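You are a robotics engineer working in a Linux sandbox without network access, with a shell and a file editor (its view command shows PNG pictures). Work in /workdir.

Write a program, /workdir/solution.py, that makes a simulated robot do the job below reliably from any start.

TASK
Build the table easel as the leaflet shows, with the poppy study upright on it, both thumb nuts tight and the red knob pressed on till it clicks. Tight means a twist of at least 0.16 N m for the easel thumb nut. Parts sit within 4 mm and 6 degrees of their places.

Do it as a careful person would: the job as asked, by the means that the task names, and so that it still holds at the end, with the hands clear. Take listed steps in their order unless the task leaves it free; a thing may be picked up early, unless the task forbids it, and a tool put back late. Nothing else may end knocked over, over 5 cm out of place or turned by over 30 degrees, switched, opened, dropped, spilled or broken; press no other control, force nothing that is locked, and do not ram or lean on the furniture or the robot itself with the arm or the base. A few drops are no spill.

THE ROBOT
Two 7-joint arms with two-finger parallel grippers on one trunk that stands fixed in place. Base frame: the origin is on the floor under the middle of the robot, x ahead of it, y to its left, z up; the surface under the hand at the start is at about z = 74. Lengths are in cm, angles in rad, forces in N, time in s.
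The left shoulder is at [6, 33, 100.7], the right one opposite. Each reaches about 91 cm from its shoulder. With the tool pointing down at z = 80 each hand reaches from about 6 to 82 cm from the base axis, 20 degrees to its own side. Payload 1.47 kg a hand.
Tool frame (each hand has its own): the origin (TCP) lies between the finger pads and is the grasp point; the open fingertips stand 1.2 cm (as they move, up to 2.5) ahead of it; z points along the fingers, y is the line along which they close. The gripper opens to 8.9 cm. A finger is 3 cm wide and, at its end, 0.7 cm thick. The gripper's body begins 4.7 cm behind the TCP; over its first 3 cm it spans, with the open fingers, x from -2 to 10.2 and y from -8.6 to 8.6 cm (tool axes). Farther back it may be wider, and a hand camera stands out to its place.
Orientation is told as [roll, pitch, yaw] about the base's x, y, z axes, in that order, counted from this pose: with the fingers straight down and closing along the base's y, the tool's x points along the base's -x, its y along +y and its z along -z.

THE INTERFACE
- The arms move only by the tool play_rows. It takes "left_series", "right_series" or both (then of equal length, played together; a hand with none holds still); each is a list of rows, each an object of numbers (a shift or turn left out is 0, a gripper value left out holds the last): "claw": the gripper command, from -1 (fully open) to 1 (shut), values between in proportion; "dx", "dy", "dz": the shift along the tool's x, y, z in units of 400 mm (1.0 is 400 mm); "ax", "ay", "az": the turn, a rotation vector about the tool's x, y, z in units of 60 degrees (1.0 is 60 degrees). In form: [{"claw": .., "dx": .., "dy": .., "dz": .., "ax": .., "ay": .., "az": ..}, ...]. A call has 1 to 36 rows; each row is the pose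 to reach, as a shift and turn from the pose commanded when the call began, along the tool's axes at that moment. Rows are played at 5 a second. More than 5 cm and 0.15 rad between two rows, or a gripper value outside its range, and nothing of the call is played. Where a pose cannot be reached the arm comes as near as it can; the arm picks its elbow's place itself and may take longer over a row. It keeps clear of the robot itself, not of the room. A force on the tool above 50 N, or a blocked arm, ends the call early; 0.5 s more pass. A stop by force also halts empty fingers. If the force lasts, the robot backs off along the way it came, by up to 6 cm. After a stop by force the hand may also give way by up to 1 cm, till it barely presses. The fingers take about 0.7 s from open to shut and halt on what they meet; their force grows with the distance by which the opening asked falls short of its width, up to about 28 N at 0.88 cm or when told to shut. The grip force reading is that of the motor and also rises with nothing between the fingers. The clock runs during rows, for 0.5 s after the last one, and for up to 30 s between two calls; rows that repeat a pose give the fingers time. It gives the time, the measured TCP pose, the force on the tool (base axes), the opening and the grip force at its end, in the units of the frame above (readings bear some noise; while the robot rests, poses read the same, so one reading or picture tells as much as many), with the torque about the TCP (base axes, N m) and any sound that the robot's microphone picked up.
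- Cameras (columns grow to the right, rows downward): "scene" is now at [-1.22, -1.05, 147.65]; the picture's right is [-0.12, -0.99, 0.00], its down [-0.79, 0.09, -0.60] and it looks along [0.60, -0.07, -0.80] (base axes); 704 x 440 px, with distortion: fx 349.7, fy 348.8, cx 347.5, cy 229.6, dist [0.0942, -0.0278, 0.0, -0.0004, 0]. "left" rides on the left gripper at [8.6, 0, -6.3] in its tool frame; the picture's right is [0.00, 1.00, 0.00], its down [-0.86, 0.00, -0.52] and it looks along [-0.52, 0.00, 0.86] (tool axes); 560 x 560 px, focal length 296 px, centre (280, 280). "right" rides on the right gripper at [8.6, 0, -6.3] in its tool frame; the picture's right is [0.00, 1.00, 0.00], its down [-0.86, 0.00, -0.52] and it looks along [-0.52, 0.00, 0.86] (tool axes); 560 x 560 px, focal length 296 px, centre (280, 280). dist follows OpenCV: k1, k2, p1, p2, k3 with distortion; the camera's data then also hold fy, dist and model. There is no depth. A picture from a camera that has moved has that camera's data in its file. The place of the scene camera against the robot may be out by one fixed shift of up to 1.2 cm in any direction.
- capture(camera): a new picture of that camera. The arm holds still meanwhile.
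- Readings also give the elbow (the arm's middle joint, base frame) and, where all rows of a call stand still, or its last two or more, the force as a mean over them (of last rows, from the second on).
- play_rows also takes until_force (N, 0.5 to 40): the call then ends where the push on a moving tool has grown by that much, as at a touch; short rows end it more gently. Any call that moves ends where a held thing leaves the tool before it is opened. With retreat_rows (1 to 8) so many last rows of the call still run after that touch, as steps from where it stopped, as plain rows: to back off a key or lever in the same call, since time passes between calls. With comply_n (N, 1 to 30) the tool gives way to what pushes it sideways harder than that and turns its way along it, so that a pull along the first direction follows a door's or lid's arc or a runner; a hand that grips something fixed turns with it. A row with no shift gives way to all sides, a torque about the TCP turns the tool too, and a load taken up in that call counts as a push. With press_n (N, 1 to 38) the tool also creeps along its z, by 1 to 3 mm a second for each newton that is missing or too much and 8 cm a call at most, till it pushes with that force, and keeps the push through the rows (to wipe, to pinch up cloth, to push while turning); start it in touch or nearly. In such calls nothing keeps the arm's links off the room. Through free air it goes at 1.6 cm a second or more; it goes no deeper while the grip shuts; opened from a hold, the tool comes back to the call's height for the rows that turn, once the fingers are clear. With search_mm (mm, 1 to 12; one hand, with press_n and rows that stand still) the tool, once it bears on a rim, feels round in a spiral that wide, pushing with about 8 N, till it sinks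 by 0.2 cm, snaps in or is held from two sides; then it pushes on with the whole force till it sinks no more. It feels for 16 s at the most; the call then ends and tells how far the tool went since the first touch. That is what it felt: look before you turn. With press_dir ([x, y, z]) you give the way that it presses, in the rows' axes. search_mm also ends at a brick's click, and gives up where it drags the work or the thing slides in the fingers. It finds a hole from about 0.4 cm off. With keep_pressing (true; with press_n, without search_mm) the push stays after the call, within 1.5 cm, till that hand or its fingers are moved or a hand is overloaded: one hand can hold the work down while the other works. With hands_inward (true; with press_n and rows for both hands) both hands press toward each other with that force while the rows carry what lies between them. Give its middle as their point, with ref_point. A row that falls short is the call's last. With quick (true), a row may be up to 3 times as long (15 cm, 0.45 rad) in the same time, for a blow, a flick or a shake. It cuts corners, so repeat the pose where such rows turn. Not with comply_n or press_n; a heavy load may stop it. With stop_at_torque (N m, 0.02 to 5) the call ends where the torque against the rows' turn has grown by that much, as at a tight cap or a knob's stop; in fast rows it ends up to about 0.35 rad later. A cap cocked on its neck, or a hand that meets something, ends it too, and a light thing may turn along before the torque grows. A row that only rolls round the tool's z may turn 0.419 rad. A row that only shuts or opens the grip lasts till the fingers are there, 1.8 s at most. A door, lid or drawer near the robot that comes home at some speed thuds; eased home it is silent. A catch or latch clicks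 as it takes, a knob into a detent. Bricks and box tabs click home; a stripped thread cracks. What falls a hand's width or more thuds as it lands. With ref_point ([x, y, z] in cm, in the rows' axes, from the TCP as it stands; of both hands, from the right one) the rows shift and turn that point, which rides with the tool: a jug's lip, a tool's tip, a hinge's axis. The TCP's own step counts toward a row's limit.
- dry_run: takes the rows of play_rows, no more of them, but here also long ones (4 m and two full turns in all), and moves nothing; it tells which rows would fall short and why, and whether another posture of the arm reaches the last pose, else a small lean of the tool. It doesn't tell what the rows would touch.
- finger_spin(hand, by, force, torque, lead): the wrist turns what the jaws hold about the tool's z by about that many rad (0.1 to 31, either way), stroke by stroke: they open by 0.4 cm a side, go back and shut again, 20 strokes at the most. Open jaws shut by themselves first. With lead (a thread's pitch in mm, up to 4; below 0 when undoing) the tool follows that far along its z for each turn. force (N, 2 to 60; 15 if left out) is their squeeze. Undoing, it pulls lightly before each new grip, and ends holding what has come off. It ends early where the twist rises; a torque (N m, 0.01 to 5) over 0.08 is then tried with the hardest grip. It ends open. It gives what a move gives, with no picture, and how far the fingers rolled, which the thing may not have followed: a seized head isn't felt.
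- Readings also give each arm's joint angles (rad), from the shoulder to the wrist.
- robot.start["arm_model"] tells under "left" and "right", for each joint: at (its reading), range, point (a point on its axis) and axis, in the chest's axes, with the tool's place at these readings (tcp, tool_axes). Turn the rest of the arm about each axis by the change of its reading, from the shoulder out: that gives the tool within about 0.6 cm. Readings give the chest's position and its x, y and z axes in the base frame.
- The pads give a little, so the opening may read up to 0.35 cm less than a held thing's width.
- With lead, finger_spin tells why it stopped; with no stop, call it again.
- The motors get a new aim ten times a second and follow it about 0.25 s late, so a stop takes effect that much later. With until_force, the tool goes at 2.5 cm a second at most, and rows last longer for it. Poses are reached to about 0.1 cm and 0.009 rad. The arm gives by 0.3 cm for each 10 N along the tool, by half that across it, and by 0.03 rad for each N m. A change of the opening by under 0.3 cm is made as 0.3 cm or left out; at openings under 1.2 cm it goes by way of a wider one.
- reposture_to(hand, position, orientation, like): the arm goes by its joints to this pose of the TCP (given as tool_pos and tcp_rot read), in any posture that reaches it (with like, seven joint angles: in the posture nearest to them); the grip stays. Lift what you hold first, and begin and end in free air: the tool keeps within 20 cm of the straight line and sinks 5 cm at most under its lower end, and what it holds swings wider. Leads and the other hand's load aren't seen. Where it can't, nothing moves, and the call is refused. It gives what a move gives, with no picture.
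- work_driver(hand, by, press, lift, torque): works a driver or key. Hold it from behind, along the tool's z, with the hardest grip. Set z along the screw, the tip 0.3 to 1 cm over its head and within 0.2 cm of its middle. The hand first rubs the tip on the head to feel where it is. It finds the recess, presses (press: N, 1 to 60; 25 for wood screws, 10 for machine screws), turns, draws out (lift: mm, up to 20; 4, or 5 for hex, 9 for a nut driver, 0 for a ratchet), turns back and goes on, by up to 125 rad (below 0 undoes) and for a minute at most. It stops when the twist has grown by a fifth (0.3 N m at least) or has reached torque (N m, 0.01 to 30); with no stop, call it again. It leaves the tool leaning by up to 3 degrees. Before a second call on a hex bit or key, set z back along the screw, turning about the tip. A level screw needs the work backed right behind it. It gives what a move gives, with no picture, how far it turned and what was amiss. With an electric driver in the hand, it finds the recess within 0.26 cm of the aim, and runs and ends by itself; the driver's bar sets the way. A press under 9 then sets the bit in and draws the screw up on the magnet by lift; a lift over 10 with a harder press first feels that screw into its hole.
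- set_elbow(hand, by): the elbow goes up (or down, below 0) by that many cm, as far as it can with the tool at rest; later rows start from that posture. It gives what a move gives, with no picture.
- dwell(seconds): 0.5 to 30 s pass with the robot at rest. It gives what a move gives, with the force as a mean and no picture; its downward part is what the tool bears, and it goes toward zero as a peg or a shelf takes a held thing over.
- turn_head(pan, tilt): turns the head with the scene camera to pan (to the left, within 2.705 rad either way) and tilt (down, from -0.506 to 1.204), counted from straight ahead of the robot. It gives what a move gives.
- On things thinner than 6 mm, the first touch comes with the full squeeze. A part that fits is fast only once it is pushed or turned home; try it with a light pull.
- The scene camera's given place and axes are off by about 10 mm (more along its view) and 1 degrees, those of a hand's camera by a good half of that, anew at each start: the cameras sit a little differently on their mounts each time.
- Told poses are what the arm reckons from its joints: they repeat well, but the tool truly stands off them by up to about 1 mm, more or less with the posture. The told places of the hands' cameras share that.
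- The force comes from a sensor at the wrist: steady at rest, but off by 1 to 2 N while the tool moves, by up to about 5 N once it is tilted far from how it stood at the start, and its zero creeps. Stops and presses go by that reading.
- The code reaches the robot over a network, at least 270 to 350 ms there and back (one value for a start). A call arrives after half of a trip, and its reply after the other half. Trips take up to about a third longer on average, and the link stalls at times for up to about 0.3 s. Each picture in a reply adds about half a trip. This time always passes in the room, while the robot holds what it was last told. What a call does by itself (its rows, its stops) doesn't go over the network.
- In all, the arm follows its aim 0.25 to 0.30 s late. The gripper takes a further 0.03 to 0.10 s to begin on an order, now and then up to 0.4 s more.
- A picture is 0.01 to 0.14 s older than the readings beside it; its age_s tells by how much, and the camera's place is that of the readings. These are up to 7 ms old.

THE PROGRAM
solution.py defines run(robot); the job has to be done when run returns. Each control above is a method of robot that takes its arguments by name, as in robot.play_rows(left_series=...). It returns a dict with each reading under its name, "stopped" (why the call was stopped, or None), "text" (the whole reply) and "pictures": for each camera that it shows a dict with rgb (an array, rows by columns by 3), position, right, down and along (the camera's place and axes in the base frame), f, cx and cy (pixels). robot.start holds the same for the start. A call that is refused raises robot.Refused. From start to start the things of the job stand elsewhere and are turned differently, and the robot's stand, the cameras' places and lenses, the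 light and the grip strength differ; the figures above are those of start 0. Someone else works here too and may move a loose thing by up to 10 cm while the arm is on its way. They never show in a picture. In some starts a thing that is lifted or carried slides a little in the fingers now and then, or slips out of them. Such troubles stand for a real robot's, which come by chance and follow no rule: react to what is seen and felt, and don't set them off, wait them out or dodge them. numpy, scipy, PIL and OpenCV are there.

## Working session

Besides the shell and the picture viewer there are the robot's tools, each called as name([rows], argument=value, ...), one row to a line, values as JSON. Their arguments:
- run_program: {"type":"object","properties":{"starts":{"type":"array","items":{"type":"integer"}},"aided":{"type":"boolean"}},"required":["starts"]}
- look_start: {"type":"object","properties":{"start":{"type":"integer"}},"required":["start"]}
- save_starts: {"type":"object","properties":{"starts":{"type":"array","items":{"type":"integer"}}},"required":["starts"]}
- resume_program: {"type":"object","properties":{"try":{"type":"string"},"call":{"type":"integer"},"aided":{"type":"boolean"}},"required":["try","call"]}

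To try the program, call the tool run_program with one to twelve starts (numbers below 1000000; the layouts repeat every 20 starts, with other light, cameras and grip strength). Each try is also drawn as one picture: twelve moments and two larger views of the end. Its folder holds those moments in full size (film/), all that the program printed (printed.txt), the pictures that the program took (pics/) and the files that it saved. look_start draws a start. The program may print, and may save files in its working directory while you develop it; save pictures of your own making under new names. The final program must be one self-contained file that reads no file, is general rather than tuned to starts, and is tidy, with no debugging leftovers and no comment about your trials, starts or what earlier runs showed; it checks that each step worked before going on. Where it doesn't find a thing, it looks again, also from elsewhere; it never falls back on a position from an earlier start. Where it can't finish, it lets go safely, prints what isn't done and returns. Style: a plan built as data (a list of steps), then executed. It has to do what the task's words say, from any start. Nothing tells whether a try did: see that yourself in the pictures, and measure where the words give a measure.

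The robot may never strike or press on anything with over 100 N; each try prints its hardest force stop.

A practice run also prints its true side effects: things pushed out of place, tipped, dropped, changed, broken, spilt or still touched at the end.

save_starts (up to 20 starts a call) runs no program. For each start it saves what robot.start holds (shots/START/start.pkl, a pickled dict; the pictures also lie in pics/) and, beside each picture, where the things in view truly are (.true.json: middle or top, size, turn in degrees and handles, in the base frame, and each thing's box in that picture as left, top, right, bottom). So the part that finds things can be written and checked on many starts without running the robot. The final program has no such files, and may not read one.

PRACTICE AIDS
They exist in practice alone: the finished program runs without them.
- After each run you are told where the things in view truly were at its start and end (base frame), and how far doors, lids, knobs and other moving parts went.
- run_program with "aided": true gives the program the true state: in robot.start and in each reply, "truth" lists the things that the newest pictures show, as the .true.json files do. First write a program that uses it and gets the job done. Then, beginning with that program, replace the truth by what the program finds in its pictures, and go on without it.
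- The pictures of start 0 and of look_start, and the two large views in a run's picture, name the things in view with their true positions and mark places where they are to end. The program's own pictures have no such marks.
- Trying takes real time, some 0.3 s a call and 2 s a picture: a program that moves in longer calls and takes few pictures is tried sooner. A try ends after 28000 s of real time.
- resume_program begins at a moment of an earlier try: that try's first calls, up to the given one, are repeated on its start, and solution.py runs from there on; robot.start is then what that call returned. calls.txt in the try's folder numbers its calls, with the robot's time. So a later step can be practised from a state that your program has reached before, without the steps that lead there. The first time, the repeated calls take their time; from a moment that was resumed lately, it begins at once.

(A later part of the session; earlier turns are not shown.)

run_program(starts=[76,77,78,79,80,81,82,83,84,85,86,87])

```text
start 76: the program ran to its end; ended at 1474 s after 712 calls; force stops 0; side effects: none; picture: runs/025_start76/film.png
truly, at the start (base frame, cm): easel base middle [69.8, -8.1, 75.4], turned 91.0 degrees; easel upright middle [54.6, 25.2, 74.8], turned -106.0 degrees; easel brace middle [57.0, -0.9, 76.4], turned -91.0 degrees; shelf pin middle [48.1, -29.8, 76.0], turned -97.0 degrees; steel washer middle [47.2, -37.3, 75.6], turned -97.0 degrees; easel upright middle [46.9, 18.2, 74.8], turned -86.0 degrees; easel brace middle [66.7, 6.6, 76.4], turned -109.0 degrees; shelf pin middle [47.7, -33.6, 76.0], turned -97.0 degrees; steel washer middle [46.8, -41.1, 75.6], turned -97.0 degrees; easel ledge middle [48.3,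 -2.5, 75.1], turned -77.0 degrees; easel mast middle [50.8, 13.8, 74.5], turned -89.0 degrees; easel cross rail middle [38.4, 0.2, 74.6], turned -88.0 degrees; poppy study board middle [64.3, -29.0, 81.5], turned -87.0 degrees; top clamp middle [81.3, 17.1, 74.9], turned -154.0 degrees; small water pot middle [72.3, -26.2, 76.5], turned 4.0 degrees; brush beaker middle [57.1, -17.4, 77.1], turned -35.0 degrees
truly, at the end (base frame, cm): easel base middle [53.6, -3.8, 75.4], turned 17.0 degrees; easel upright middle [45.9, -4.1, 84.6], turned -164.0 degrees; easel brace middle [59.4, 3.1, 77.2], turned 17.0 degrees; shelf pin middle [60.2, 0.4, 80.4], turned 16.0 degrees; easel upright middle [60.2, 0.3, 84.6], turned -164.0 degrees; easel brace middle [45.0, -1.3, 77.2], turned 17.0 degrees; shelf pin middle [45.9, -4.1, 80.4], turned 16.0 degrees; easel ledge middle [53.4, -2.8, 81.8], turned 17.0 degrees; easel mast middle [53.1, -1.9, 87.0], turned -163.0 degrees; easel cross rail middle [53.1, -1.9, 92.6], turned 17.0 degrees; poppy study board middle [53.7, -3.7, 88.9], turned 17.0 degrees; top clamp middle [53.2, -2.4, 96.1], turned 17.0 degrees; small water pot middle [48.5, -10.6, 77.3], turned 43.0 degrees; brush beaker middle [61.8, -6.5, 77.9], turned -28.0 degrees; easel thumb nut middle [60.2, 0.3, 94.1], turned 73.0 degrees; easel thumb nut middle [45.9, -4.1, 94.1], turned 50.0 degrees
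done up to brush beaker t 1474.3 wall 5578

start 77: the program ran to its end; ended at 1231 s after 570 calls; force stops 0; side effects: none; picture: runs/025_start77/film.png
truly, at the start (base frame, cm): easel base middle [60.8, -3.9, 75.4], turned -16.0 degrees; easel upright middle [49.8, 33.9, 74.8], turned -78.0 degrees; easel brace middle [51.6, 11.5, 76.4], turned -110.0 degrees; shelf pin middle [35.9, -15.4, 76.0], turned -85.0 degrees; steel washer middle [36.6, -23.0, 75.6], turned -85.0 degrees; easel upright middle [55.2, 27.0, 74.8], turned -80.0 degrees; easel brace middle [71.1, 11.2, 76.4], turned -68.0 degrees; shelf pin middle [36.2, -19.2, 76.0], turned -85.0 degrees; steel washer middle [36.9, -26.8, 75.6], turned -85.0 degrees; easel ledge middle [41.5, 2.4, 75.1], turned 95.0 degrees; easel mast middle [51.1, 18.1, 74.5], turned -90.0 degrees; easel cross rail middle [34.0, -2.4, 74.6], turned -93.0 degrees; poppy study board middle [53.9, -32.4, 81.5], turned -75.0 degrees; top clamp middle [70.7, 18.5, 74.9], turned -138.0 degrees; small water pot middle [42.1, -44.7, 76.5], turned 101.0 degrees; brush beaker middle [65.1, -25.8, 77.1], turned -106.0 degrees
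truly, at the end (base frame, cm): easel base middle [59.0, -9.9, 75.4], turned 0.0 degrees; easel upright middle [51.5, -8.0, 84.6], turned 179.0 degrees; easel brace middle [66.5, -5.0, 77.2], turned 0.0 degrees; shelf pin middle [66.5, -7.8, 80.4], turned 0.0 degrees; easel upright middle [66.5, -7.9, 84.6], turned 179.0 degrees; easel brace middle [51.5, -5.1, 77.2], turned 0.0 degrees; shelf pin middle [51.5, -8.0, 80.4], turned -1.0 degrees; easel ledge middle [59.0, -8.9, 81.8], turned 0.0 degrees; easel mast middle [59.1, -7.9, 87.0], turned -179.0 degrees; easel cross rail middle [59.0, -7.9, 92.6], turned -179.0 degrees; poppy study board middle [59.0, -9.8, 88.9], turned 1.0 degrees; top clamp middle [59.2, -8.4, 96.0], turned 1.0 degrees; small water pot middle [52.1, -15.0, 77.3], turned 125.0 degrees; brush beaker middle [66.1, -14.8, 77.9], turned -97.0 degrees; easel thumb nut middle [51.6, -8.0, 94.1], turned 166.0 degrees; mast knob middle [59.1, -7.8, 99.6], turned -101.0 degrees
done up to brush beaker t 1231.1 wall 5257

start 78: the program ran to its end; ended at 1393 s after 645 calls; force stops 0; side effects: none; picture: runs/025_start78/film.png
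truly, at the start (base frame, cm): easel base middle [60.7, -6.0, 75.4], turned -76.0 degrees; easel upright middle [50.4, 31.2, 74.8], turned -96.0 degrees; easel brace middle [52.9, 11.1, 76.4], turned -57.0 degrees; shelf pin middle [41.9, -21.8, 76.0], turned -108.0 degrees; steel washer middle [39.5, -29.1, 75.6], turned -108.0 degrees; easel upright middle [42.9, 24.8, 74.8], turned -101.0 degrees; easel brace middle [71.1, 9.5, 76.4], turned -87.0 degrees; shelf pin middle [40.7, -25.4, 76.0], turned -108.0 degrees; steel washer middle [38.3, -32.7, 75.6], turned -108.0 degrees; easel ledge middle [42.1, -3.3, 75.1], turned -97.0 degrees; easel mast middle [50.2, 15.4, 74.5], turned -90.0 degrees; easel cross rail middle [34.5, 9.3, 74.6], turned -89.0 degrees; poppy study board middle [59.9, -28.2, 81.5], turned -67.0 degrees; top clamp middle [58.8, 39.4, 74.9], turned 5.0 degrees; small water pot middle [59.5, -44.1, 76.5], turned 48.0 degrees; brush beaker middle [46.1, -44.2, 77.1], turned -104.0 degrees
truly, at the end (base frame, cm): easel base middle [59.7, -8.6, 75.4], turned -2.0 degrees; easel upright middle [52.3, -6.3, 84.6], turned 177.0 degrees; easel brace middle [67.4, -4.0, 77.2], turned -2.0 degrees; shelf pin middle [67.2, -6.9, 80.4], turned -3.0 degrees; easel brace middle [52.3, -3.4, 77.2], turned -2.0 degrees; shelf pin middle [52.2, -6.5, 80.4], turned -4.0 degrees; easel ledge middle [59.7, -7.6, 81.8], turned -2.0 degrees; easel mast middle [59.7, -6.6, 87.0], turned 178.0 degrees; easel cross rail middle [59.7, -6.6, 92.6], turned -2.0 degrees; poppy study board middle [59.7, -8.6, 88.9], turned -2.0 degrees; top clamp middle [59.8, -7.1, 96.0], turned -2.0 degrees; small water pot middle [52.5, -13.3, 77.3], turned 68.0 degrees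; brush beaker middle [66.5, -13.9, 77.9], turned -99.0 degrees; easel thumb nut middle [52.3, -6.4, 94.1], turned 168.0 degrees; mast knob middle [59.8, -6.5, 99.6], turned 171.0 degrees; green tube middle [40.7, 45.1, 74.8], turned 8.0 degrees
done up to brush beaker t 1393.2 wall 5795

start 79: the program ran to its end; ended at 1236 s after 552 calls; force stops 0; side effects: none; picture: runs/025_start79/film.png
truly, at the start (base frame, cm): easel base middle [55.5, -13.4, 75.4], turned -107.0 degrees; easel upright middle [43.1, 27.1, 74.8], turned -122.0 degrees; easel brace middle [47.0, 3.5, 76.4], turned -103.0 degrees; shelf pin middle [37.1, -22.6, 76.0], turned -88.0 degrees; steel washer middle [37.3, -30.2, 75.6], turned -88.0 degrees; easel upright middle [41.7, 17.4, 74.8], turned -86.0 degrees; easel brace middle [53.4, 5.2, 76.4], turned -105.0 degrees; shelf pin middle [37.2, -26.4, 76.0], turned -88.0 degrees; steel washer middle [37.5, -34.0, 75.6], turned -88.0 degrees; easel ledge middle [39.0, -3.1, 75.1], turned -95.0 degrees; easel mast middle [47.5, 11.4, 74.5], turned -95.0 degrees; easel cross rail middle [29.9, -7.7, 74.6], turned -107.0 degrees; poppy study board middle [59.8, -37.4, 81.5], turned -115.0 degrees; top clamp middle [67.4, 20.2, 74.9], turned 45.0 degrees; small water pot middle [33.0, -41.8, 76.5], turned -23.0 degrees; brush beaker middle [38.3, -55.0, 77.1], turned -63.0 degrees
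truly, at the end (base frame, cm): easel base middle [56.8, -10.2, 75.4], turned 16.0 degrees; easel upright middle [49.1, -10.3, 84.6], turned -166.0 degrees; easel brace middle [62.7, -3.4, 77.2], turned 16.0 degrees; shelf pin middle [49.0, -10.3, 80.4], turned 14.0 degrees; steel washer middle [49.0, -10.3, 93.3], turned -99.0 degrees; easel upright middle [63.5, -6.2, 84.6], turned -165.0 degrees; easel brace middle [48.3, -7.5, 77.2], turned 16.0 degrees; shelf pin middle [63.5, -6.4, 80.4], turned 15.0 degrees; easel ledge middle [56.5, -9.2, 81.8], turned 16.0 degrees; easel mast middle [56.3, -8.2, 87.0], turned -164.0 degrees; easel cross rail middle [56.2, -8.3, 92.6], turned -165.0 degrees; poppy study board middle [56.8, -10.1, 88.9], turned 15.0 degrees; top clamp middle [56.5, -8.7, 96.0], turned 16.0 degrees; small water pot middle [51.5, -16.9, 77.3], turned -52.0 degrees; brush beaker middle [65.0, -13.2, 77.9], turned -67.0 degrees; easel thumb nut middle [63.5, -6.3, 94.1], turned -81.0 degrees
done up to brush beaker t 1235.7 wall 5219

start 80: the program ran to its end; ended at 1378 s after 649 calls; force stops 0; side effects: none; picture: runs/025_start80/film.png
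truly, at the start (base frame, cm): easel base middle [67.9, -10.3, 75.4], turned -70.0 degrees; easel upright middle [48.0, 31.8, 74.8], turned -68.0 degrees; easel brace middle [69.8, 6.6, 76.4], turned -80.0 degrees; shelf pin middle [43.4, -16.7, 76.0], turned -101.0 degrees; steel washer middle [41.9, -24.2, 75.6], turned -101.0 degrees; easel upright middle [61.0, 23.0, 74.8], turned -82.0 degrees; easel brace middle [76.5, 6.1, 76.4], turned -105.0 degrees; shelf pin middle [42.6, -20.4, 76.0], turned -101.0 degrees; steel washer middle [41.1, -27.9, 75.6], turned -101.0 degrees; easel ledge middle [51.7, 2.7, 75.1], turned -88.0 degrees; easel mast middle [61.3, 17.9, 74.5], turned -92.0 degrees; easel cross rail middle [36.8, 6.4, 74.6], turned 89.0 degrees; poppy study board middle [60.6, -36.3, 81.5], turned -66.0 degrees; top clamp middle [82.8, 20.4, 74.9], turned 176.0 degrees; small water pot middle [61.3, -51.4, 76.5], turned 131.0 degrees; brush beaker middle [51.0, -14.1, 77.1], turned 107.0 degrees
truly, at the end (base frame, cm): easel base middle [54.4, -0.5, 75.4], turned 7.0 degrees; easel upright middle [46.7, 0.6, 84.6], turned -175.0 degrees; easel brace middle [61.2, 5.2, 77.2], turned 7.0 degrees; shelf pin middle [61.6, 2.4, 80.4], turned 6.0 degrees; easel upright middle [61.6, 2.4, 84.6], turned -174.0 degrees; easel brace middle [46.4, 3.5, 77.2], turned 7.0 degrees; shelf pin middle [46.7, 0.5, 80.4], turned 5.0 degrees; easel ledge middle [54.3, 0.5, 81.8], turned 7.0 degrees; easel mast middle [54.2, 1.5, 87.0], turned -173.0 degrees; easel cross rail middle [54.1, 1.5, 92.6], turned 7.0 degrees; poppy study board middle [54.3, -0.4, 88.9], turned 7.0 degrees; top clamp middle [54.2, 1.0, 96.0], turned 7.0 degrees; small water pot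 middle [48.0, -6.3, 77.3], turned 161.0 degrees; brush beaker middle [61.9, -4.7, 77.9], turned 81.0 degrees; easel thumb nut middle [61.6, 2.3, 94.1], turned 90.0 degrees; easel thumb nut middle [46.7, 0.6, 94.1], turned -17.0 degrees
done up to brush beaker t 1377.4 wall 5386

start 81: the program ran to its end; ended at 2077 s after 924 calls; force stops 0; side effects: none; picture: runs/025_start81/film.png
truly, at the start (base frame, cm): easel base middle [53.1, -20.8, 75.4], turned 93.0 degrees; easel upright middle [36.5, 20.7, 74.8], turned -110.0 degrees; easel brace middle [46.4, -4.9, 76.4], turned -59.0 degrees; shelf pin middle [32.7, -28.1, 76.0], turned -88.0 degrees; steel washer middle [32.9, -35.7, 75.6], turned -88.0 degrees; easel upright middle [40.1, 13.3, 74.8], turned -94.0 degrees; easel brace middle [64.0, -1.2, 76.4], turned -103.0 degrees; shelf pin middle [32.8, -31.9, 76.0], turned -88.0 degrees; steel washer middle [33.0, -39.5, 75.6], turned -88.0 degrees; easel ledge middle [38.5, -11.6, 75.1], turned -99.0 degrees; easel mast middle [44.0, 6.8, 74.5], turned -92.0 degrees; easel cross rail middle [28.9, -6.0, 74.6], turned -82.0 degrees; poppy study board middle [62.2, -45.3, 81.5], turned -66.0 degrees; top clamp middle [62.8, 7.4, 74.9], turned -36.0 degrees; small water pot middle [50.2, -39.4, 76.5], turned -55.0 degrees; brush beaker middle [39.6, -57.4, 77.1], turned -173.0 degrees
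truly, at the end (base frame, cm): easel base middle [51.2, -10.1, 75.4], turned 18.0 degrees; easel upright middle [43.5, -10.5, 84.6], turned -164.0 degrees; easel brace middle [56.9, -3.2, 77.2], turned 18.0 degrees; shelf pin middle [43.5, -10.6, 80.4], turned 16.0 degrees; easel upright middle [57.7, -6.0, 84.6], turned -164.0 degrees; easel brace middle [42.6, -7.7, 77.2], turned 18.0 degrees; shelf pin middle [57.7, -5.9, 80.4], turned 17.0 degrees; easel ledge middle [50.9, -9.2, 81.8], turned 18.0 degrees; easel mast middle [50.6, -8.2, 87.0], turned 18.0 degrees; easel cross rail middle [50.6, -8.3, 92.6], turned -163.0 degrees; poppy study board middle [51.3, -10.1, 88.9], turned -163.0 degrees; top clamp middle [50.9, -8.8, 96.1], turned 18.0 degrees; small water pot middle [46.1, -17.0, 77.3], turned -38.0 degrees; brush beaker middle [59.4, -12.8, 77.9], turned -93.0 degrees; easel thumb nut middle [43.5, -10.5, 94.1], turned -147.0 degrees; easel thumb nut middle [57.7, -6.0, 94.1], turned -31.0 degrees
done up to brush beaker t 2076.8 wall 7162

start 82: the program ran to its end; ended at 1331 s after 591 calls; force stops 0; side effects: none; picture: runs/025_start82/film.png
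truly, at the start (base frame, cm): easel base middle [60.9, -11.0, 75.4], turned -75.0 degrees; easel upright middle [57.6, 29.9, 74.8], turned -90.0 degrees; easel brace middle [45.7, 6.0, 76.4], turned -65.0 degrees; shelf pin middle [41.0, -24.3, 76.0], turned -98.0 degrees; steel washer middle [39.9, -31.8, 75.6], turned -98.0 degrees; easel upright middle [50.7, 23.2, 74.8], turned -109.0 degrees; easel brace middle [64.1, 4.7, 76.4], turned -101.0 degrees; shelf pin middle [40.4, -28.1, 76.0], turned -98.0 degrees; steel washer middle [39.4, -35.6, 75.6], turned -98.0 degrees; easel ledge middle [43.4, -7.4, 75.1], turned -82.0 degrees; easel mast middle [48.6, 12.0, 74.5], turned -80.0 degrees; easel cross rail middle [34.2, -8.3, 74.6], turned 98.0 degrees; poppy study board middle [60.0, -34.1, 81.5], turned -89.0 degrees; top clamp middle [70.1, 11.1, 74.9], turned -112.0 degrees; small water pot middle [48.3, -30.3, 76.5], turned 3.0 degrees; brush beaker middle [40.2, -47.3, 77.1], turned 128.0 degrees
truly, at the end (base frame, cm): easel base middle [49.5, -7.4, 75.4], turned 5.0 degrees; easel upright middle [56.8, -4.8, 84.6], turned -176.0 degrees; easel brace middle [56.6, -1.9, 77.2], turned 5.0 degrees; shelf pin middle [56.8, -4.7, 80.4], turned 3.0 degrees; steel washer middle [41.9, -6.0, 93.3], turned 5.0 degrees; easel upright middle [41.9, -6.0, 84.6], turned -177.0 degrees; easel brace middle [41.7, -3.1, 77.2], turned 5.0 degrees; shelf pin middle [41.9, -6.1, 80.4], turned 4.0 degrees; steel washer middle [56.8, -4.7, 93.3], turned -18.0 degrees; easel ledge middle [49.4, -6.3, 81.8], turned 5.0 degrees; easel mast middle [49.4, -5.3, 87.0], turned -175.0 degrees; easel cross rail middle [49.3, -5.3, 92.6], turned -175.0 degrees; poppy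 study board middle [49.4, -7.3, 88.9], turned 5.0 degrees; top clamp middle [49.4, -5.8, 96.0], turned 5.0 degrees; small water pot middle [43.0, -12.9, 77.3], turned 8.0 degrees; brush beaker middle [56.9, -11.8, 77.9], turned -173.0 degrees
done up to brush beaker t 1331.1 wall 5253

start 83: the program ran to its end; ended at 562 s after 295 calls; force stops 0; side effects: none; picture: runs/025_start83/film.png
truly, at the start (base frame, cm): easel base middle [56.3, -15.9, 75.4], turned 10.0 degrees; easel upright middle [42.9, 26.2, 74.8], turned -96.0 degrees; easel brace middle [55.1, 1.0, 76.4], turned -77.0 degrees; shelf pin middle [32.3, -19.0, 76.0], turned -76.0 degrees; steel washer middle [34.1, -26.4, 75.6], turned -76.0 degrees; easel upright middle [45.2, 18.6, 74.8], turned -101.0 degrees; easel brace middle [65.7, 3.7, 76.4], turned -103.0 degrees; shelf pin middle [33.2, -22.7, 76.0], turned -76.0 degrees; steel washer middle [34.9, -30.1, 75.6], turned -76.0 degrees; easel ledge middle [36.9, -4.1, 75.1], turned -95.0 degrees; easel mast middle [49.9, 11.6, 74.5], turned -82.0 degrees; easel cross rail middle [28.5, -2.1, 74.6], turned -94.0 degrees; poppy study board middle [54.8, -37.5, 81.5], turned -90.0 degrees; top clamp middle [72.3, 18.3, 74.9], turned 42.0 degrees; small water pot middle [65.4, -31.7, 76.5], turned -65.0 degrees; brush beaker middle [34.2, -44.2, 77.1], turned 109.0 degrees
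truly, at the end (base frame, cm): easel base middle [48.8, -9.8, 75.4], turned 2.0 degrees; easel upright middle [41.2, -8.1, 84.7], turned -178.0 degrees; easel brace middle [56.1, -4.7, 77.2], turned 2.0 degrees; shelf pin middle [56.2, -7.6, 80.4], turned 1.0 degrees; steel washer middle [34.1, -26.4, 75.6], turned -76.0 degrees; easel upright middle [56.2, -7.6, 84.6], turned -179.0 degrees; easel brace middle [41.2, -5.2, 77.2], turned 2.0 degrees; shelf pin middle [33.2, -22.7, 76.0], turned -76.0 degrees; steel washer middle [34.9, -30.1, 75.6], turned -76.0 degrees; easel ledge middle [60.9, 23.8, 75.1], turned -60.0 degrees; easel mast middle [49.9, 11.6, 74.5], turned -82.0 degrees; easel cross rail middle [28.5, -2.1, 74.6], turned -94.0 degrees; poppy study board middle [54.8, -37.5, 81.5], turned -90.0 degrees; top clamp middle [72.3, 18.3, 74.9], turned 42.0 degrees; small water pot middle [65.4, -31.7, 76.5], turned -65.0 degrees; brush beaker middle [34.2, -44.2, 77.1], turned 109.0 degrees
trouble: no hand reaches the place
done up to left brace t 561.9 wall 1448

start 84: the program ran to its end; ended at 1414 s after 680 calls; force stops 0; side effects: none; picture: runs/025_start84/film.png
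truly, at the start (base frame, cm): easel base middle [71.3, -14.6, 75.4], turned -91.0 degrees; easel upright middle [59.1, 26.7, 74.8], turned -86.0 degrees; easel brace middle [60.2, 6.4, 76.4], turned -90.0 degrees; shelf pin middle [57.5, -21.2, 76.0], turned -97.0 degrees; steel washer middle [56.6, -28.8, 75.6], turned -97.0 degrees; easel upright middle [53.8, 20.1, 74.8], turned -103.0 degrees; easel brace middle [70.2, 8.3, 76.4], turned -88.0 degrees; shelf pin middle [57.1, -25.0, 76.0], turned -97.0 degrees; steel washer middle [56.2, -32.6, 75.6], turned -97.0 degrees; easel ledge middle [57.0, -7.0, 75.1], turned -85.0 degrees; easel mast middle [61.9, 13.0, 74.5], turned -86.0 degrees; easel cross rail middle [47.2, -1.3, 74.6], turned -81.0 degrees; poppy study board middle [74.5, -36.1, 81.5], turned -99.0 degrees; top clamp middle [86.0, 16.4, 74.9], turned 169.0 degrees; small water pot middle [65.1, -55.4, 76.5], turned -170.0 degrees; brush beaker middle [52.4, -39.8, 77.1], turned -9.0 degrees
truly, at the end (base frame, cm): easel base middle [56.7, -4.2, 75.4], turned -1.0 degrees; easel upright middle [64.2, -2.4, 84.7], turned 178.0 degrees; easel brace middle [64.3, 0.6, 77.2], turned -1.0 degrees; easel upright middle [49.2, -2.1, 84.7], turned 178.0 degrees; easel brace middle [49.3, 0.9, 77.2], turned -1.0 degrees; shelf pin middle [49.2, -2.1, 80.4], turned -2.0 degrees; steel washer middle [49.2, -2.2, 93.3], turned -45.0 degrees; easel ledge middle [56.7, -3.2, 81.8], turned -1.0 degrees; easel mast middle [56.7, -2.2, 87.0], turned 179.0 degrees; easel cross rail middle [56.7, -2.3, 92.6], turned -1.0 degrees; poppy study board middle [56.6, -4.2, 88.9], turned -1.0 degrees; top clamp middle [56.7, -2.8, 96.1], turned -1.0 degrees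; small water pot middle [49.6, -9.0, 77.3], turned -103.0 degrees; brush beaker middle [63.6, -9.3, 77.9], turned -17.0 degrees; easel thumb nut middle [49.2, -2.2, 94.1], turned -49.0 degrees; mast knob middle [56.7, -2.3, 99.6], turned -67.0 degrees
done up to brush beaker t 1414.1 wall 5419

start 85: the program ran to its end; ended at 1394 s after 616 calls; force stops 0; side effects: none; picture: runs/025_start85/film.png
truly, at the start (base frame, cm): easel base middle [51.8, -8.9, 75.4], turned -65.0 degrees; easel upright middle [41.7, 33.2, 74.8], turned -77.0 degrees; easel brace middle [42.3, 8.8, 76.4], turned -92.0 degrees; shelf pin middle [29.9, -15.1, 76.0], turned -86.0 degrees; steel washer middle [30.4, -22.7, 75.6], turned -86.0 degrees; easel upright middle [34.0, 25.6, 74.8], turned -104.0 degrees; easel brace middle [59.5, 8.3, 76.4], turned -115.0 degrees; shelf pin middle [30.2, -18.9, 76.0], turned -86.0 degrees; steel washer middle [30.7, -26.5, 75.6], turned -86.0 degrees; easel ledge middle [34.5, 5.3, 75.1], turned -92.0 degrees; easel mast middle [39.0, 19.4, 74.5], turned -91.0 degrees; easel cross rail middle [25.9, 2.4, 74.6], turned -84.0 degrees; poppy study board middle [48.1, -33.4, 81.5], turned -122.0 degrees; top clamp middle [59.6, 31.0, 74.9], turned -50.0 degrees; small water pot middle [27.4, -38.2, 76.5], turned -22.0 degrees; brush beaker middle [21.0, -22.0, 77.1], turned -47.0 degrees
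truly, at the end (base frame, cm): easel base middle [54.3, -3.7, 75.4], turned 8.0 degrees; easel upright middle [61.4, -0.6, 84.6], turned -173.0 degrees; easel brace middle [61.0, 2.3, 77.2], turned 8.0 degrees; shelf pin middle [46.5, -2.6, 80.4], turned -172.0 degrees; easel upright middle [46.6, -2.8, 84.6], turned -173.0 degrees; easel brace middle [46.1, 0.1, 77.2], turned 8.0 degrees; shelf pin middle [61.4, -0.5, 80.4], turned 6.0 degrees; easel ledge middle [54.1, -2.7, 81.8], turned 8.0 degrees; easel mast middle [54.0, -1.7, 87.0], turned -172.0 degrees; easel cross rail middle [54.0, -1.8, 92.6], turned -172.0 degrees; poppy study board middle [54.3, -3.7, 88.9], turned 8.0 degrees; top clamp middle [54.2, -2.2, 96.0], turned 8.0 degrees; small water pot middle [48.2, -9.6, 77.3], turned -13.0 degrees; brush beaker middle [62.0, -7.6, 77.9], turned -129.0 degrees; easel thumb nut middle [46.6, -2.8, 94.1], turned 174.0 degrees; easel thumb nut middle [61.4, -0.6, 94.1], turned 162.0 degrees
done up to brush beaker t 1393.9 wall 5639

start 86: the program ran to its end; ended at 1414 s after 630 calls; force stops 0; side effects: none; picture: runs/025_start86/film.png
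truly, at the start (base frame, cm): easel base middle [62.0, -4.9, 75.4], turned -77.0 degrees; easel upright middle [47.6, 28.9, 74.8], turned -93.0 degrees; easel brace middle [61.7, 14.9, 76.4], turned -107.0 degrees; shelf pin middle [39.9, -16.3, 76.0], turned -66.0 degrees; steel washer middle [43.0, -23.2, 75.6], turned -66.0 degrees; easel upright middle [47.5, 24.3, 74.8], turned -91.0 degrees; easel brace middle [61.5, 10.7, 76.4], turned -88.0 degrees; shelf pin middle [41.5, -19.7, 76.0], turned -66.0 degrees; steel washer middle [44.6, -26.7, 75.6], turned -66.0 degrees; easel ledge middle [44.1, 4.1, 75.1], turned -85.0 degrees; easel mast middle [45.7, 17.4, 74.5], turned -92.0 degrees; easel cross rail middle [35.3, 0.9, 74.6], turned -91.0 degrees; poppy study board middle [59.5, -28.0, 81.5], turned -89.0 degrees; top clamp middle [61.5, 26.5, 74.9], turned 76.0 degrees; small water pot middle [61.9, -45.8, 76.5], turned -111.0 degrees; brush beaker middle [49.7, -48.0, 77.1], turned 25.0 degrees
truly, at the end (base frame, cm): easel base middle [54.3, -7.2, 75.4], turned 14.0 degrees; easel upright middle [61.1, -3.5, 84.6], turned -167.0 degrees; easel brace middle [60.4, -0.6, 77.2], turned 14.0 degrees; shelf pin middle [61.0, -3.3, 80.4], turned 15.0 degrees; easel upright middle [46.6, -7.1, 84.6], turned -167.0 degrees; easel brace middle [45.9, -4.3, 77.2], turned 14.0 degrees; easel ledge middle [54.1, -6.3, 81.8], turned 14.0 degrees; easel mast middle [53.9, -5.3, 87.0], turned -166.0 degrees; easel cross rail middle [53.8, -5.3, 92.6], turned 14.0 degrees; poppy study board middle [54.4, -7.2, 88.9], turned 14.0 degrees; top clamp middle [54.0, -5.8, 96.0], turned 14.0 degrees; small water pot middle [48.8, -13.8, 77.3], turned -75.0 degrees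; brush beaker middle [62.4, -10.4, 77.9], turned 34.0 degrees; easel thumb nut middle [61.1, -3.5, 94.1], turned 154.0 degrees; easel thumb nut middle [46.6, -7.1, 94.1], turned -113.0 degrees; mast knob middle [53.9, -5.2, 99.6], turned -142.0 degrees
done up to brush beaker t 1413.5 wall 5763

start 87: the program ran to its end; ended at 1425 s after 662 calls; force stops 0; side effects: none; picture: runs/025_start87/film.png
truly, at the start (base frame, cm): easel base middle [59.3, -10.6, 75.4], turned -97.0 degrees; easel upright middle [54.2, 28.1, 74.8], turned -63.0 degrees; easel brace middle [54.4, 4.3, 76.4], turned -103.0 degrees; shelf pin middle [45.0, -18.1, 76.0], turned -94.0 degrees; steel washer middle [44.5, -25.7, 75.6], turned -94.0 degrees; easel upright middle [43.5, 17.6, 74.8], turned -94.0 degrees; easel brace middle [69.7, 8.3, 76.4], turned -106.0 degrees; shelf pin middle [44.7, -21.9, 76.0], turned -94.0 degrees; steel washer middle [44.2, -29.5, 75.6], turned -94.0 degrees; easel ledge middle [42.0, -1.2, 75.1], turned -85.0 degrees; easel mast middle [51.6, 12.2, 74.5], turned -93.0 degrees; easel cross rail middle [34.1, -3.0, 74.6], turned -87.0 degrees; poppy study board middle [62.2, -36.7, 81.5], turned -98.0 degrees; top clamp middle [83.8, 4.7, 74.9], turned -104.0 degrees; small water pot middle [46.6, -36.8, 76.5], turned -31.0 degrees; brush beaker middle [44.7, -46.3, 77.1], turned -44.0 degrees
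truly, at the end (base frame, cm): easel base middle [53.8, -6.8, 75.4], turned -2.0 degrees; easel upright middle [46.4, -4.6, 84.6], turned 177.0 degrees; easel brace middle [61.4, -2.1, 77.2], turned -2.0 degrees; easel brace middle [46.4, -1.7, 77.2], turned -2.0 degrees; easel ledge middle [53.8, -5.8, 81.8], turned -2.0 degrees; easel mast middle [53.9, -4.8, 87.0], turned -1.0 degrees; easel cross rail middle [53.8, -4.8, 92.6], turned -1.0 degrees; poppy study board middle [53.9, -6.8, 88.9], turned -1.0 degrees; top clamp middle [53.9, -5.3, 96.0], turned -1.0 degrees; small water pot middle [46.7, -11.6, 77.3], turned -32.0 degrees; brush beaker middle [60.7, -11.9, 77.9], turned 5.0 degrees; easel thumb nut middle [46.5, -4.6, 94.1], turned 179.0 degrees; easel thumb nut middle [61.3, -5.0, 94.1], turned -132.0 degrees; mast knob middle [53.9, -4.7, 99.6], turned 14.0 degrees; green tube middle [40.7, 40.1, 74.8], turned 8.0 degrees; yellow putty middle [52.3, 39.5, 74.8], turned -82.0 degrees
done up to brush beaker t 1424.7 wall 5632
```

```bash
cd /workdir; cat sl.sh; for s in 76 77 78 79 80 81 82 83 84 85 86 87; do echo "== $s"; grep -E "TROUBLE|found again|missed|review:|CRASH|GAVE|hand over|no way|refused" runs/025_start$s/dbg.txt | cut -c1-160; done
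```

```text
#!/bin/bash
# event list of runs
for r in "$@"; do echo "== $r"; grep -E "INJECT|STRESS|TROUBLE|GAVE UP|CRASH|found again|missed|hand over|making room|review:|clearing" runs/$r/dbg.txt | cut -c1-130 | awk '{k=$0; sub(/^ *[0-9]+ +[0-9.]+ /,"",k); if (k!=p) print; p=k}'; done
== 76
  97  193.4 TROUBLE the base slipped out of the fingers
 110  214.5 found again: base [60.148 -6.845 73.996] [-0.002 -0.002  1.   ] True
 284  496.1 refused reposture_to it found no way there; nothing moved
 581 1257.1 missed
 600 1294.5 refused reposture_to it found no way there; nothing moved
== 77
  68  130.3 refused reposture_to it found no way there; nothing moved
 165  284.9 refused reposture_to it found no way there; nothing moved
== 78
  86  165.7 refused reposture_to it found no way there; nothing moved
 212  392.1 TROUBLE the right arm was stopped or went astray
 224  413.2 refused reposture_to it found no way there; nothing moved
 266  490.1 TROUBLE the ledge slipped out of the fingers
 278  506.4 found again: ledge [43.646 -3.336 73.991] [0.001 0.001 1.   ] True
 332  599.5 TROUBLE the mast slipped out of the fingers
 344  616.7 found again: mast [51.669 27.938 74.463] [-0.    -1.     0.001] True
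 505 1075.5 refused finger_spin the controller broke the call off; the robot may have moved
== 79
 159  283.2 refused reposture_to it found no way there; nothing moved
 160  283.2 refused reposture_to it found no way there; nothing moved
== 80
  22   61.3 missed
  90  181.0 found again: base [55.747 -2.897 73.949] [-0.     0.001  1.   ] True
 137  257.8 refused reposture_to it found no way there; nothing moved
 545 1207.5 found again: clamp [82.737 20.342 73.995] [-0. -0.  1.] True
== 81
  70  143.9 found again: base [49.983 -8.791 73.999] [ 0.002 -0.     1.   ] True
  70  143.9 review: pin is doubtful
  76  159.5 missed
 257  467.2 TROUBLE the pin slipped out of the fingers
 273  495.8 found again: pin [ 28.991 -31.842  74.868] [ 0.251 -0.2    0.947] False
 317  613.2 found again: pin [ 29.095 -31.901  75.01 ] [0.972 0.176 0.158] False
 318  622.5 TROUBLE the right arm cannot make way
 320  622.5 TROUBLE the right arm cannot make way
 377  768.9 found again: pin [ 29.078 -31.89   74.95 ] [-0.623  0.161  0.765] False
 410  857.4 found again: pin [ 29.007 -31.893  74.878] [-0.523  0.18   0.833] False
 410  857.4 review: pin is doubtful
 420  885.4 TROUBLE the pin slipped out of the fingers
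 451  956.0 found again: pin [ 28.448 -32.084  74.789] [0.427 0.125 0.895] False
 495 1053.2 refused reposture_to it found no way there; nothing moved
 498 1057.6 refused reposture_to it found no way there; nothing moved
 780 1823.5 TROUBLE the study slipped out of the fingers
 792 1841.6 found again: study [ 62.345 -45.307  74.476] [ 0.015 -0.009  1.   ] True
== 82
  58  127.7 found again: base [50.781 -9.092 74.   ] [-0.001 -0.002  1.   ] True
 109  218.2 refused reposture_to it found no way there; nothing moved
 112  221.6 refused reposture_to it found no way there; nothing moved
 206  376.1 refused reposture_to it found no way there; nothing moved
 294  529.2 refused reposture_to it found no way there; nothing moved
== 83
  97  185.8 refused reposture_to it found no way there; nothing moved
 217  374.0 TROUBLE the right arm was stopped or went astray
 234  412.4 TROUBLE no hand reaches the place
 251  446.0 TROUBLE no hand reaches the place
 265  477.8 TROUBLE no hand reaches the place
 279  515.1 TROUBLE no hand reaches the place
 293  552.2 TROUBLE no hand reaches the place
 293  552.2 GAVE UP Traceback (most recent call last):
== 84
  89  175.1 found again: base [58.103 -6.308 73.982] [ 0.001 -0.     1.   ] True
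 272  462.2 refused reposture_to it found no way there; nothing moved
== 85
  49  109.0 missed
  71  153.2 refused reposture_to it found no way there; nothing moved
 102  203.3 refused reposture_to it found no way there; nothing moved
 203  392.3 missed
 479 1081.1 refused finger_spin the controller broke the call off; the robot may have moved
== 86
  58  129.8 found again: base [56.021 -8.771 73.898] [ 0.002 -0.001  1.   ] True
  80  168.8 refused reposture_to it found no way there; nothing moved
 212  393.9 refused reposture_to it found no way there; nothing moved
 248  450.8 refused reposture_to it found no way there; nothing moved
 249  450.8 refused reposture_to it found no way there; nothing moved
 317  579.0 found again: mast [33.599 17.636 74.494] [ 0. -1. -0.] True
 327  596.9 refused reposture_to it found no way there; nothing moved
 329  598.9 refused reposture_to it found no way there; nothing moved
 495 1106.6 refused finger_spin the controller broke the call off; the robot may have moved
== 87
  73  145.7 found again: base [55.803 -9.706 74.041] [0.    0.001 1.   ] True
  73  145.7 review: pin is doubtful
```

View /workdir/runs/025_start81/film.png

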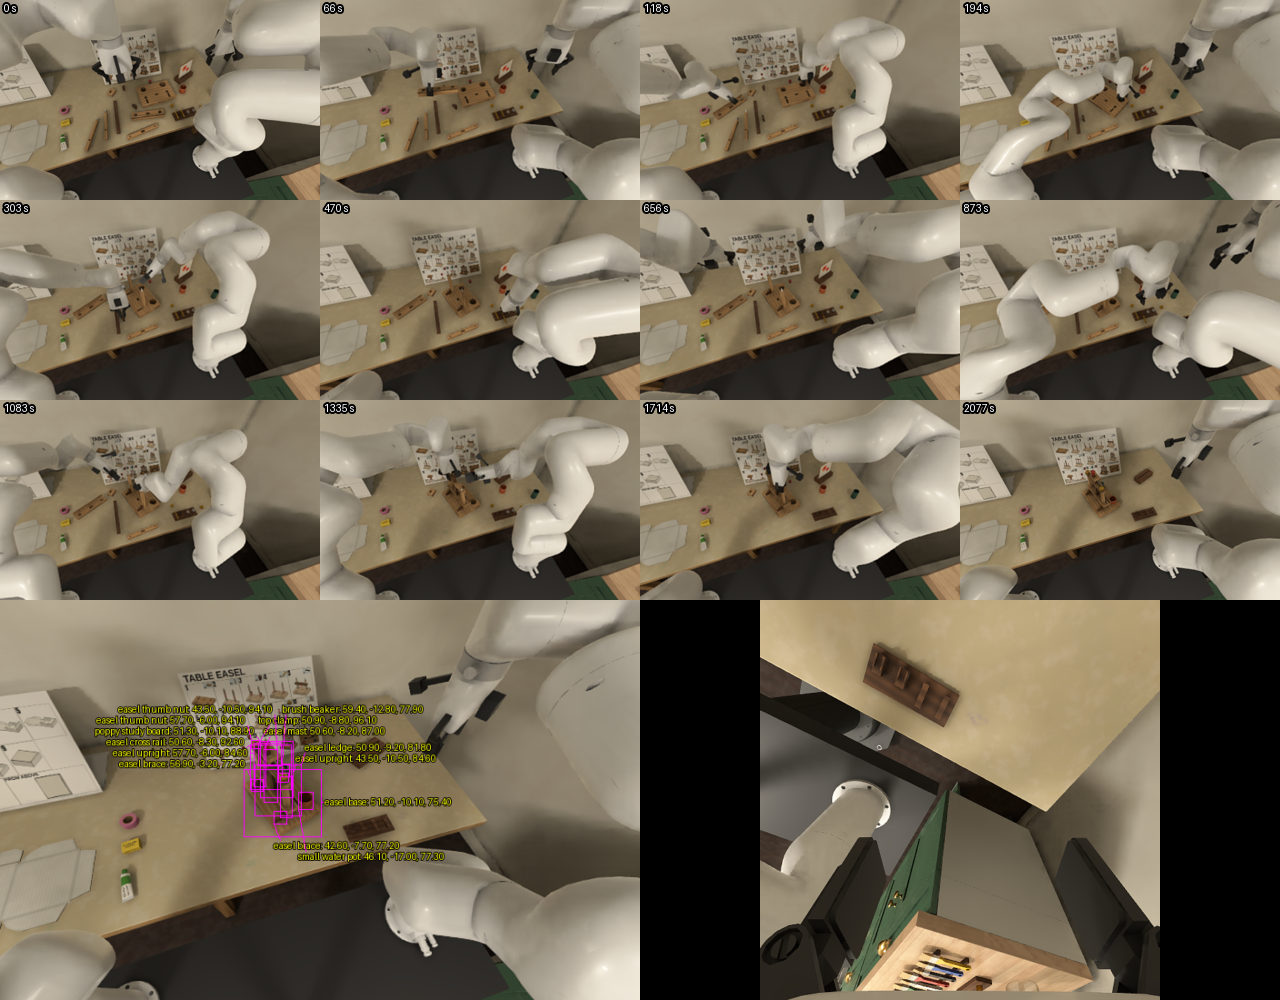

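```bash
cd /workdir; awk '$1>=772 && $1<=830' runs/025_start81/dbg.txt | grep -v "play_rows\|reposture" | cut -c1-200 | head -60
```

```text
 773 1810.6 measured [[base [0 119] 0.900]] 1.000 #308
 773 1810.6 measured [[nut [0 68] 0.940] [base [0 112] 0.930]] 1.000 #309
 773 1810.6 seated left thumb nut [ 0.022 -0.019 -0.007  0.008  0.     0.   ] share 0.938 0.500 True
 773 1810.6 STATE left thumb nut
 773 1810.6 ==== STEP poppy study
 773 1810.6 grasp study right 0 0.190 [ 63.595 -48.746  89.169]
 775 1815.0 measured [[study [112] 0.950]] 1.000 #310
 775 1815.0 off by [0.248 0.001]
 778 1820.1 still there 164 0.970 #311
 780 1823.5 TROUBLE the study slipped out of the fingers
 792 1841.6       study [ 62.345 -45.307  74.476] [ 0.015 -0.009  1.   ] True 0.400 0.785 0.500 446 1.025
 792 1841.6       study [ 57.95  -76.053  73.996] [-0. -1.  0.] True 0.431 0.372 0.250 268 0.531
 792 1841.6       study [ 57.783 -76.055  73.996] [ 0. -1. -0.] True 0.431 0.387 0.250 269 0.545
 792 1841.6       study [ 94.694 -76.067  74.001] [ 0. -1.  0.] True 0.324 0.175 0.250 61 0.269
 792 1841.6       study [ 94.815 -76.284  74.001] [ 0. -1. -0.] True 0.324 0.185 0.250 62 0.279
 792 1841.6       study [ 59.874 -75.813  74.001] [ 0. -1. -0.] True 0.431 0.193 0.250 281 0.352
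 792 1841.6       study [ 59.866 -75.811  74.001] [-0. -1.  0.] True 0.431 0.186 0.250 282 0.345
 792 1841.6       study [ 94.933 -77.032  74.   ] [ 0. -1.  0.] True 0.324 0.220 0.250 69 0.314
 792 1841.6       study [ 95.572 -76.388  74.   ] [-0. -1. -0.] True 0.324 0.246 0.250 59 0.340
 792 1841.6       study [ 59.157 -66.912  79.952] [0.104 0.48  0.871] False 0.484 0.410 0.250 286 0.001
 792 1841.6       study [ 89.62  -47.602  78.607] [ 0.117 -0.748 -0.654] False 0.472 0.540 0.500 104 0.223
 792 1841.6       study [ 58.001 -72.179  75.461] [ 0.389  0.921 -0.01 ] False 0.459 0.321 0.750 302 0.097
 792 1841.6       study [ 57.373 -68.062  78.53 ] [ 0.836  0.475 -0.273] False 0.456 0.323 0.250 280 -0.103
 792 1841.6       study [ 80.027 -65.961  78.744] [-0.497 -0.625 -0.602] False 0.451 0.234 0.500 218 -0.095
 792 1841.6       study [ 58.172 -66.245  80.861] [-0.285  0.48  -0.83 ] False 0.446 0.293 0.250 275 -0.139
 792 1841.6       study [ 90.439 -50.554  77.882] [ 0.662 -0.747  0.061] False 0.444 0.716 0.500 82 0.382
 792 1841.6       study [ 82.573 -67.812  78.732] [-0.872 -0.484 -0.074] False 0.444 0.337 0.750 173 0.103
 792 1841.6       study [ 56.814 -69.619  77.059] [-0.49  -0.867  0.094] False 0.434 0.220 0.250 349 -0.220
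 792 1841.6       study [ 57.876 -68.553  77.594] [-0.184  0.854 -0.487] False 0.432 0.244 0.750 330 0.003
 792 1841.6       study [ 55.906 -72.972  75.001] [-0.123 -0.992  0.025] False 0.431 0.137 0.250 345 0.096
 792 1841.6       study [ 56.393 -72.905  74.828] [-0.044 -0.995 -0.084] False 0.431 0.114 0.250 366 0.222
 792 1841.6       study [ 55.773 -71.48   75.896] [ 0.413  0.902 -0.126] False 0.429 0.287 0.750 300 0.044
 792 1841.6       study [ 59.847 -76.001  75.324] [ 0.204  0.979 -0.014] False 0.421 0.386 0.750 268 0.538
 792 1841.6       study [ 60.92  -75.585  76.508] [ 0.436  0.899 -0.053] False 0.419 0.640 0.750 279 0.391
 792 1841.6       study [ 55.798 -69.314  78.005] [ 0.421  0.9   -0.114] False 0.418 0.243 0.750 338 0.394
 792 1841.6       study [ 78.275 -68.721  77.132] [-0.576 -0.802  0.158] False 0.417 0.251 0.167 280 -0.232
 792 1841.6       study [ 57.734 -71.925  76.499] [-0.279 -0.951  0.136] False 0.417 0.223 0.250 339 0.173
 792 1841.6       study [ 57.876 -72.635  75.964] [-0.269 -0.962  0.037] False 0.417 0.308 0.250 323 0.258
 792 1841.6       study [ 59.385 -66.531  80.606] [-0.546  0.477 -0.689] False 0.416 0.193 0.250 334 -0.257
 792 1841.6       study [25.509 43.752 81.428] [ 0.977  0.207 -0.053] False 0.416 0.592 0.500 71 0.242
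 792 1841.6       study [ 58.279 -67.91   78.644] [-0.26   0.834 -0.486] False 0.415 0.221 0.750 372 0.371
 792 1841.6       study [ 62.296 -45.618  81.367] [ 0.015 -0.007  1.   ] True 0.400 0.722 0.500 443 0.962
 792 1841.6 found again: study [ 62.345 -45.307  74.476] [ 0.015 -0.009  1.   ] True
 792 1841.6 measured [[base [0 0 12 21 48] 1.000]] 1.000 #312
 792 1841.6 measured [[stand [0 103 97 90 91] 0.670]] 1.000 #313
 792 1841.6 measured [[stand [0 104 97 105 91] 0.690]] 3.000 #314
 792 1841.6 measured [[stand [0 103 97 90 91] 0.670]] 9.000 #315
 792 1841.6 measured [[tray [0 0 22 48 63] 0.980]] 1.000 #316
 792 1841.6 measured [[pot [0 44 84 85 68] 0.800]] 1.000 #317
 792 1841.6 measured [[beaker [0 14 7 0 50] 0.970]] 1.000 #318
 792 1841.6 measured [[knob [0 0 30 5 24] 0.920]] 1.000 #319
 792 1841.6 grasp study right 0 0.430 [ 63.72  -48.77   89.028]
 794 1851.1 measured [[study [112] 0.920]] 1.000 #320
 794 1851.1 off by [0.181 0.007]
 797 1855.8 still there 164 0.988 #321
 800 1859.5 measured [[study [125] 0.900]] 1.000 #322
 800 1859.5 in hand [-0.022  0.004 -0.178 -0.002  0.019  0.005]
 800 1859.5 seating right 0.540 [0 -2 4]
 801 1864.0 viewpoints 102 31 [1.928 2.021 2.035]
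 805 1869.7 measured [[study [130 92] 0.950] [ledge [253 424] 0.950] [base [129 119] 0.930]] 1.000 #323
```

```bash
cd /workdir; grep -E "rehearsed|base track|drag|STEP" runs/025_start83/dbg.txt | cut -c1-200 | head -14; awk '$1>=205 && $1<=236' runs/025_start83/dbg.txt | cut -c1-200 | head -70
```

```text
  17   39.6 ==== STEP base
  17   39.6 rehearsed [ 54. -10.   0.] 61.900 [ 0.5  0.5  0.8  0.8 50.   2.6  0.2  0.5  0.1  0.8  0.7  0.8  0.7  0.5  0.3  0.1  1.2  0.7]
  17   39.6 rehearsed [ 51.5  -13.    -0.15] 61.600 [ 0.6  0.5  0.8  0.8 50.   2.2  0.2  0.5  0.1  0.8  0.7  0.8  0.7  0.5  0.3  0.1  1.2  0.7]
  17   39.6 rehearsed [ 54.  -10.    0.3] 61.900 [ 0.4  0.3  0.8  0.9 50.   3.1  0.2  0.4  0.1  0.8  0.7  0.8  0.7  0.4  0.3  0.1  1.2  0.7]
  17   39.6 rehearsed [ 59. -10.   0.] 62.000 [ 0.5  0.5  0.7  0.8 50.   2.5  0.2  0.5  0.1  0.8  0.7  0.8  0.7  0.5  0.4  0.1  1.2  0.7]
  17   39.6 rehearsed [ 54.   -16.     0.15] 61.800 [ 0.4  0.3  0.7  0.8 50.   2.9  0.2  0.4  0.1  0.8  0.7  0.8  0.7  0.4  0.3  0.1  1.2  0.7]
  17   39.6 rehearsed [ 56.5  -16.    -0.15] 61.700 [ 0.6  0.6  0.7  0.8 50.   2.2  0.2  0.6  0.1  0.8  0.7  0.8  0.7  0.5  0.3  0.1  1.2  0.7]
  17   39.6 rehearsed [ 54.  -13.   -0.3] 61.200 [ 0.6  0.6  0.7  0.8 50.   1.8  0.2  0.6  0.1  0.8  0.7  0.8  0.7  0.4  0.3  0.1  1.3  0.7]
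  17   39.6 rehearsed [ 49.   -10.     0.15] 14.800 [0.4 0.4 0.8 0.9 3.  2.9 0.2 0.4 0.1 0.7 0.7 0.7 0.7 0.5 0.3 0.1 1.2 0.7]
  17   39.6 base track 3.469 [[ 52.647 -12.951   0.159] [ 49.    -10.      0.15 ]]
  38   89.8 drag 16 of 16
  44  100.0 base track 0.067 [[ 49.509 -10.443   0.076] [ 49.    -10.      0.15 ]]
  53  116.7 drag 16 of 16
  59  126.4 ==== STEP right upright
 205  348.9    left play_rows None force [ 0.  -0.3 -0.5] opening 0.760
 205  348.9 pushed 2.930 of 2.900
 206  350.9    left play_rows None force [-0.1  0.2  0.2] opening 0.760
 206  350.9 pushed 3.400 of 3.400
 206  350.9 left 0.002
 207  352.2    left play_rows None force [0.  0.2 0.4] opening 1.760
 208  353.9    left play_rows None force [-0.2  0.4  0. ] opening 1.760
 209  355.5    left play_rows None force [0.  0.4 0.1] opening 8.840
 211  355.5 measured [[base [254 0] 0.990]] 1.000 #61
 211  355.5 measured [[pin [25 0] 0.720] [base [252 0] 1.000]] 1.000 #62
 211  355.5 seated right pin [ 0.006 -0.01  -0.02   0.007  0.    -0.01 ] share 0.720 0.500 True
 211  355.5 viewpoints 121 2 [18.894 20.354]
 212  358.9    left reposture_to None force [0.1 0.1 0.2] opening 8.840
 213  361.6    left reposture_to None force [0.  0.  0.1] opening 8.840
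 214  363.5    left reposture_to None force [0. 0. 0.] opening 8.840
 215  365.5    right reposture_to None force [-0.5  0.2 -0.3] opening 8.880
 216  368.4    right reposture_to None force [-0.2 -0.5 -0.4] opening 8.880
 217  374.0    right reposture_to None force [ 0.  -0.6 -0.5] opening 8.880
 217  374.0 TROUBLE the right arm was stopped or went astray
 220  376.6    right reposture_to None force [ 0.  -0.4 -0.1] opening 8.880
 221  379.1    right reposture_to None force [ 0.2 -0.2 -0.2] opening 8.880
 222  382.2    right reposture_to None force [ 0.1 -0.1  0. ] opening 8.880
 223  385.4    left reposture_to None force [ 0.   0.  -0.3] opening 8.840
 225  392.5    left reposture_to None force [0. 0. 0.] opening 8.840
 227  395.9    left reposture_to None force [0. 0. 0.] opening 8.840
 229  401.9    right reposture_to None force [-0.1 -0.3 -0.1] opening 8.880
 231  408.7    right reposture_to None force [ 0.2 -0.2  0.2] opening 8.880
 233  412.4    right reposture_to None force [-0.1 -0.1  0. ] opening 8.880
 234  412.4 measured [[base [132 164 101 137 167 128] 0.990]] 1.000 #63
 234  412.4 measured [[stand [2 55 0 65 69 93] 0.860]] 1.000 #64
 234  412.4 measured [[study [0 29 0 67 81 70] 0.830]] 1.000 #65
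 234  412.4 measured [[tray [41 91 2 98 121 106] 0.950]] 1.000 #66
 234  412.4 measured [[pin [10 18 0 21 21 18] 0.720]] 1.000 #67
 234  412.4 measured [[pin [10 18 0 18 21 18] 0.720]] 3.000 #68
 234  412.4 measured [[pin [10 18 0 23 21 18] 0.730]] 9.000 #69
 234  412.4 measured [[washer [0 13 0 21 20 17] 0.970]] 1.000 #70
 234  412.4 measured [[washer [0 12 0 20 20 16] 0.940]] 1.000 #71
 234  412.4 measured [[ledge [224 266 287 30 62 0] 0.950]] 1.000 #72
 234  412.4 measured [[rail [95 120 78 97 87 0] 0.970]] 1.000 #73
 234  412.4 measured [[mast [121 134 90 79 95 18] 0.910]] 1.000 #74
 234  412.4 measured [[clamp [38 54 62 21 0 0] 0.880]] 1.000 #75
 234  412.4 measured [[pot [8 40 0 43 58 61] 0.810]] 1.000 #76
 234  412.4 measured [[beaker [0 28 0 51 52 35] 0.800]] 1.000 #77
 234  412.4 measured [[knob [28 26 27 2 23 24] 0.890]] 1.000 #78
 234  412.4 measured [[nut [0 13 0 22 23 22] 0.970]] 1.000 #79
 234  412.4 measured [[nut [0 13 0 23 19 0] 0.950]] 1.000 #80
 234  412.4 TROUBLE no hand reaches the place
 236  412.4 measured [[base [102 127] 0.980]] 1.000 #81
 236  412.4 rehearsed [ 49. -10.   0.] 11.900 [2.8 2.6 0.1 0.5 0.1 0.8 0.7 0.8 0.7 0.5 0.3 0.1 1.2 0.7]
 236  412.4 rehearsed [ 54. -10.   0.] 59.200 [50.   2.6  0.2  0.5  0.1  0.8  0.7  0.8  0.7  0.5  0.3  0.1  1.2  0.7]
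 236  412.4 rehearsed [54.  -7.   0.3] 59.300 [50.   2.9  0.2  0.4  0.1  0.8  0.7  0.8  0.7  0.3  0.3  0.1  1.2  0.7]
 236  412.4 rehearsed [ 49.  -10.    0.3] 12.500 [3.2 3.1 0.1 0.3 0.1 0.8 0.7 0.8 0.7 0.3 0.3 0.1 1.2 0.7]
 236  412.4 base track 0.014 [[ 49.039 -10.133   0.062] [ 49.    -10.      0.   ]]
```

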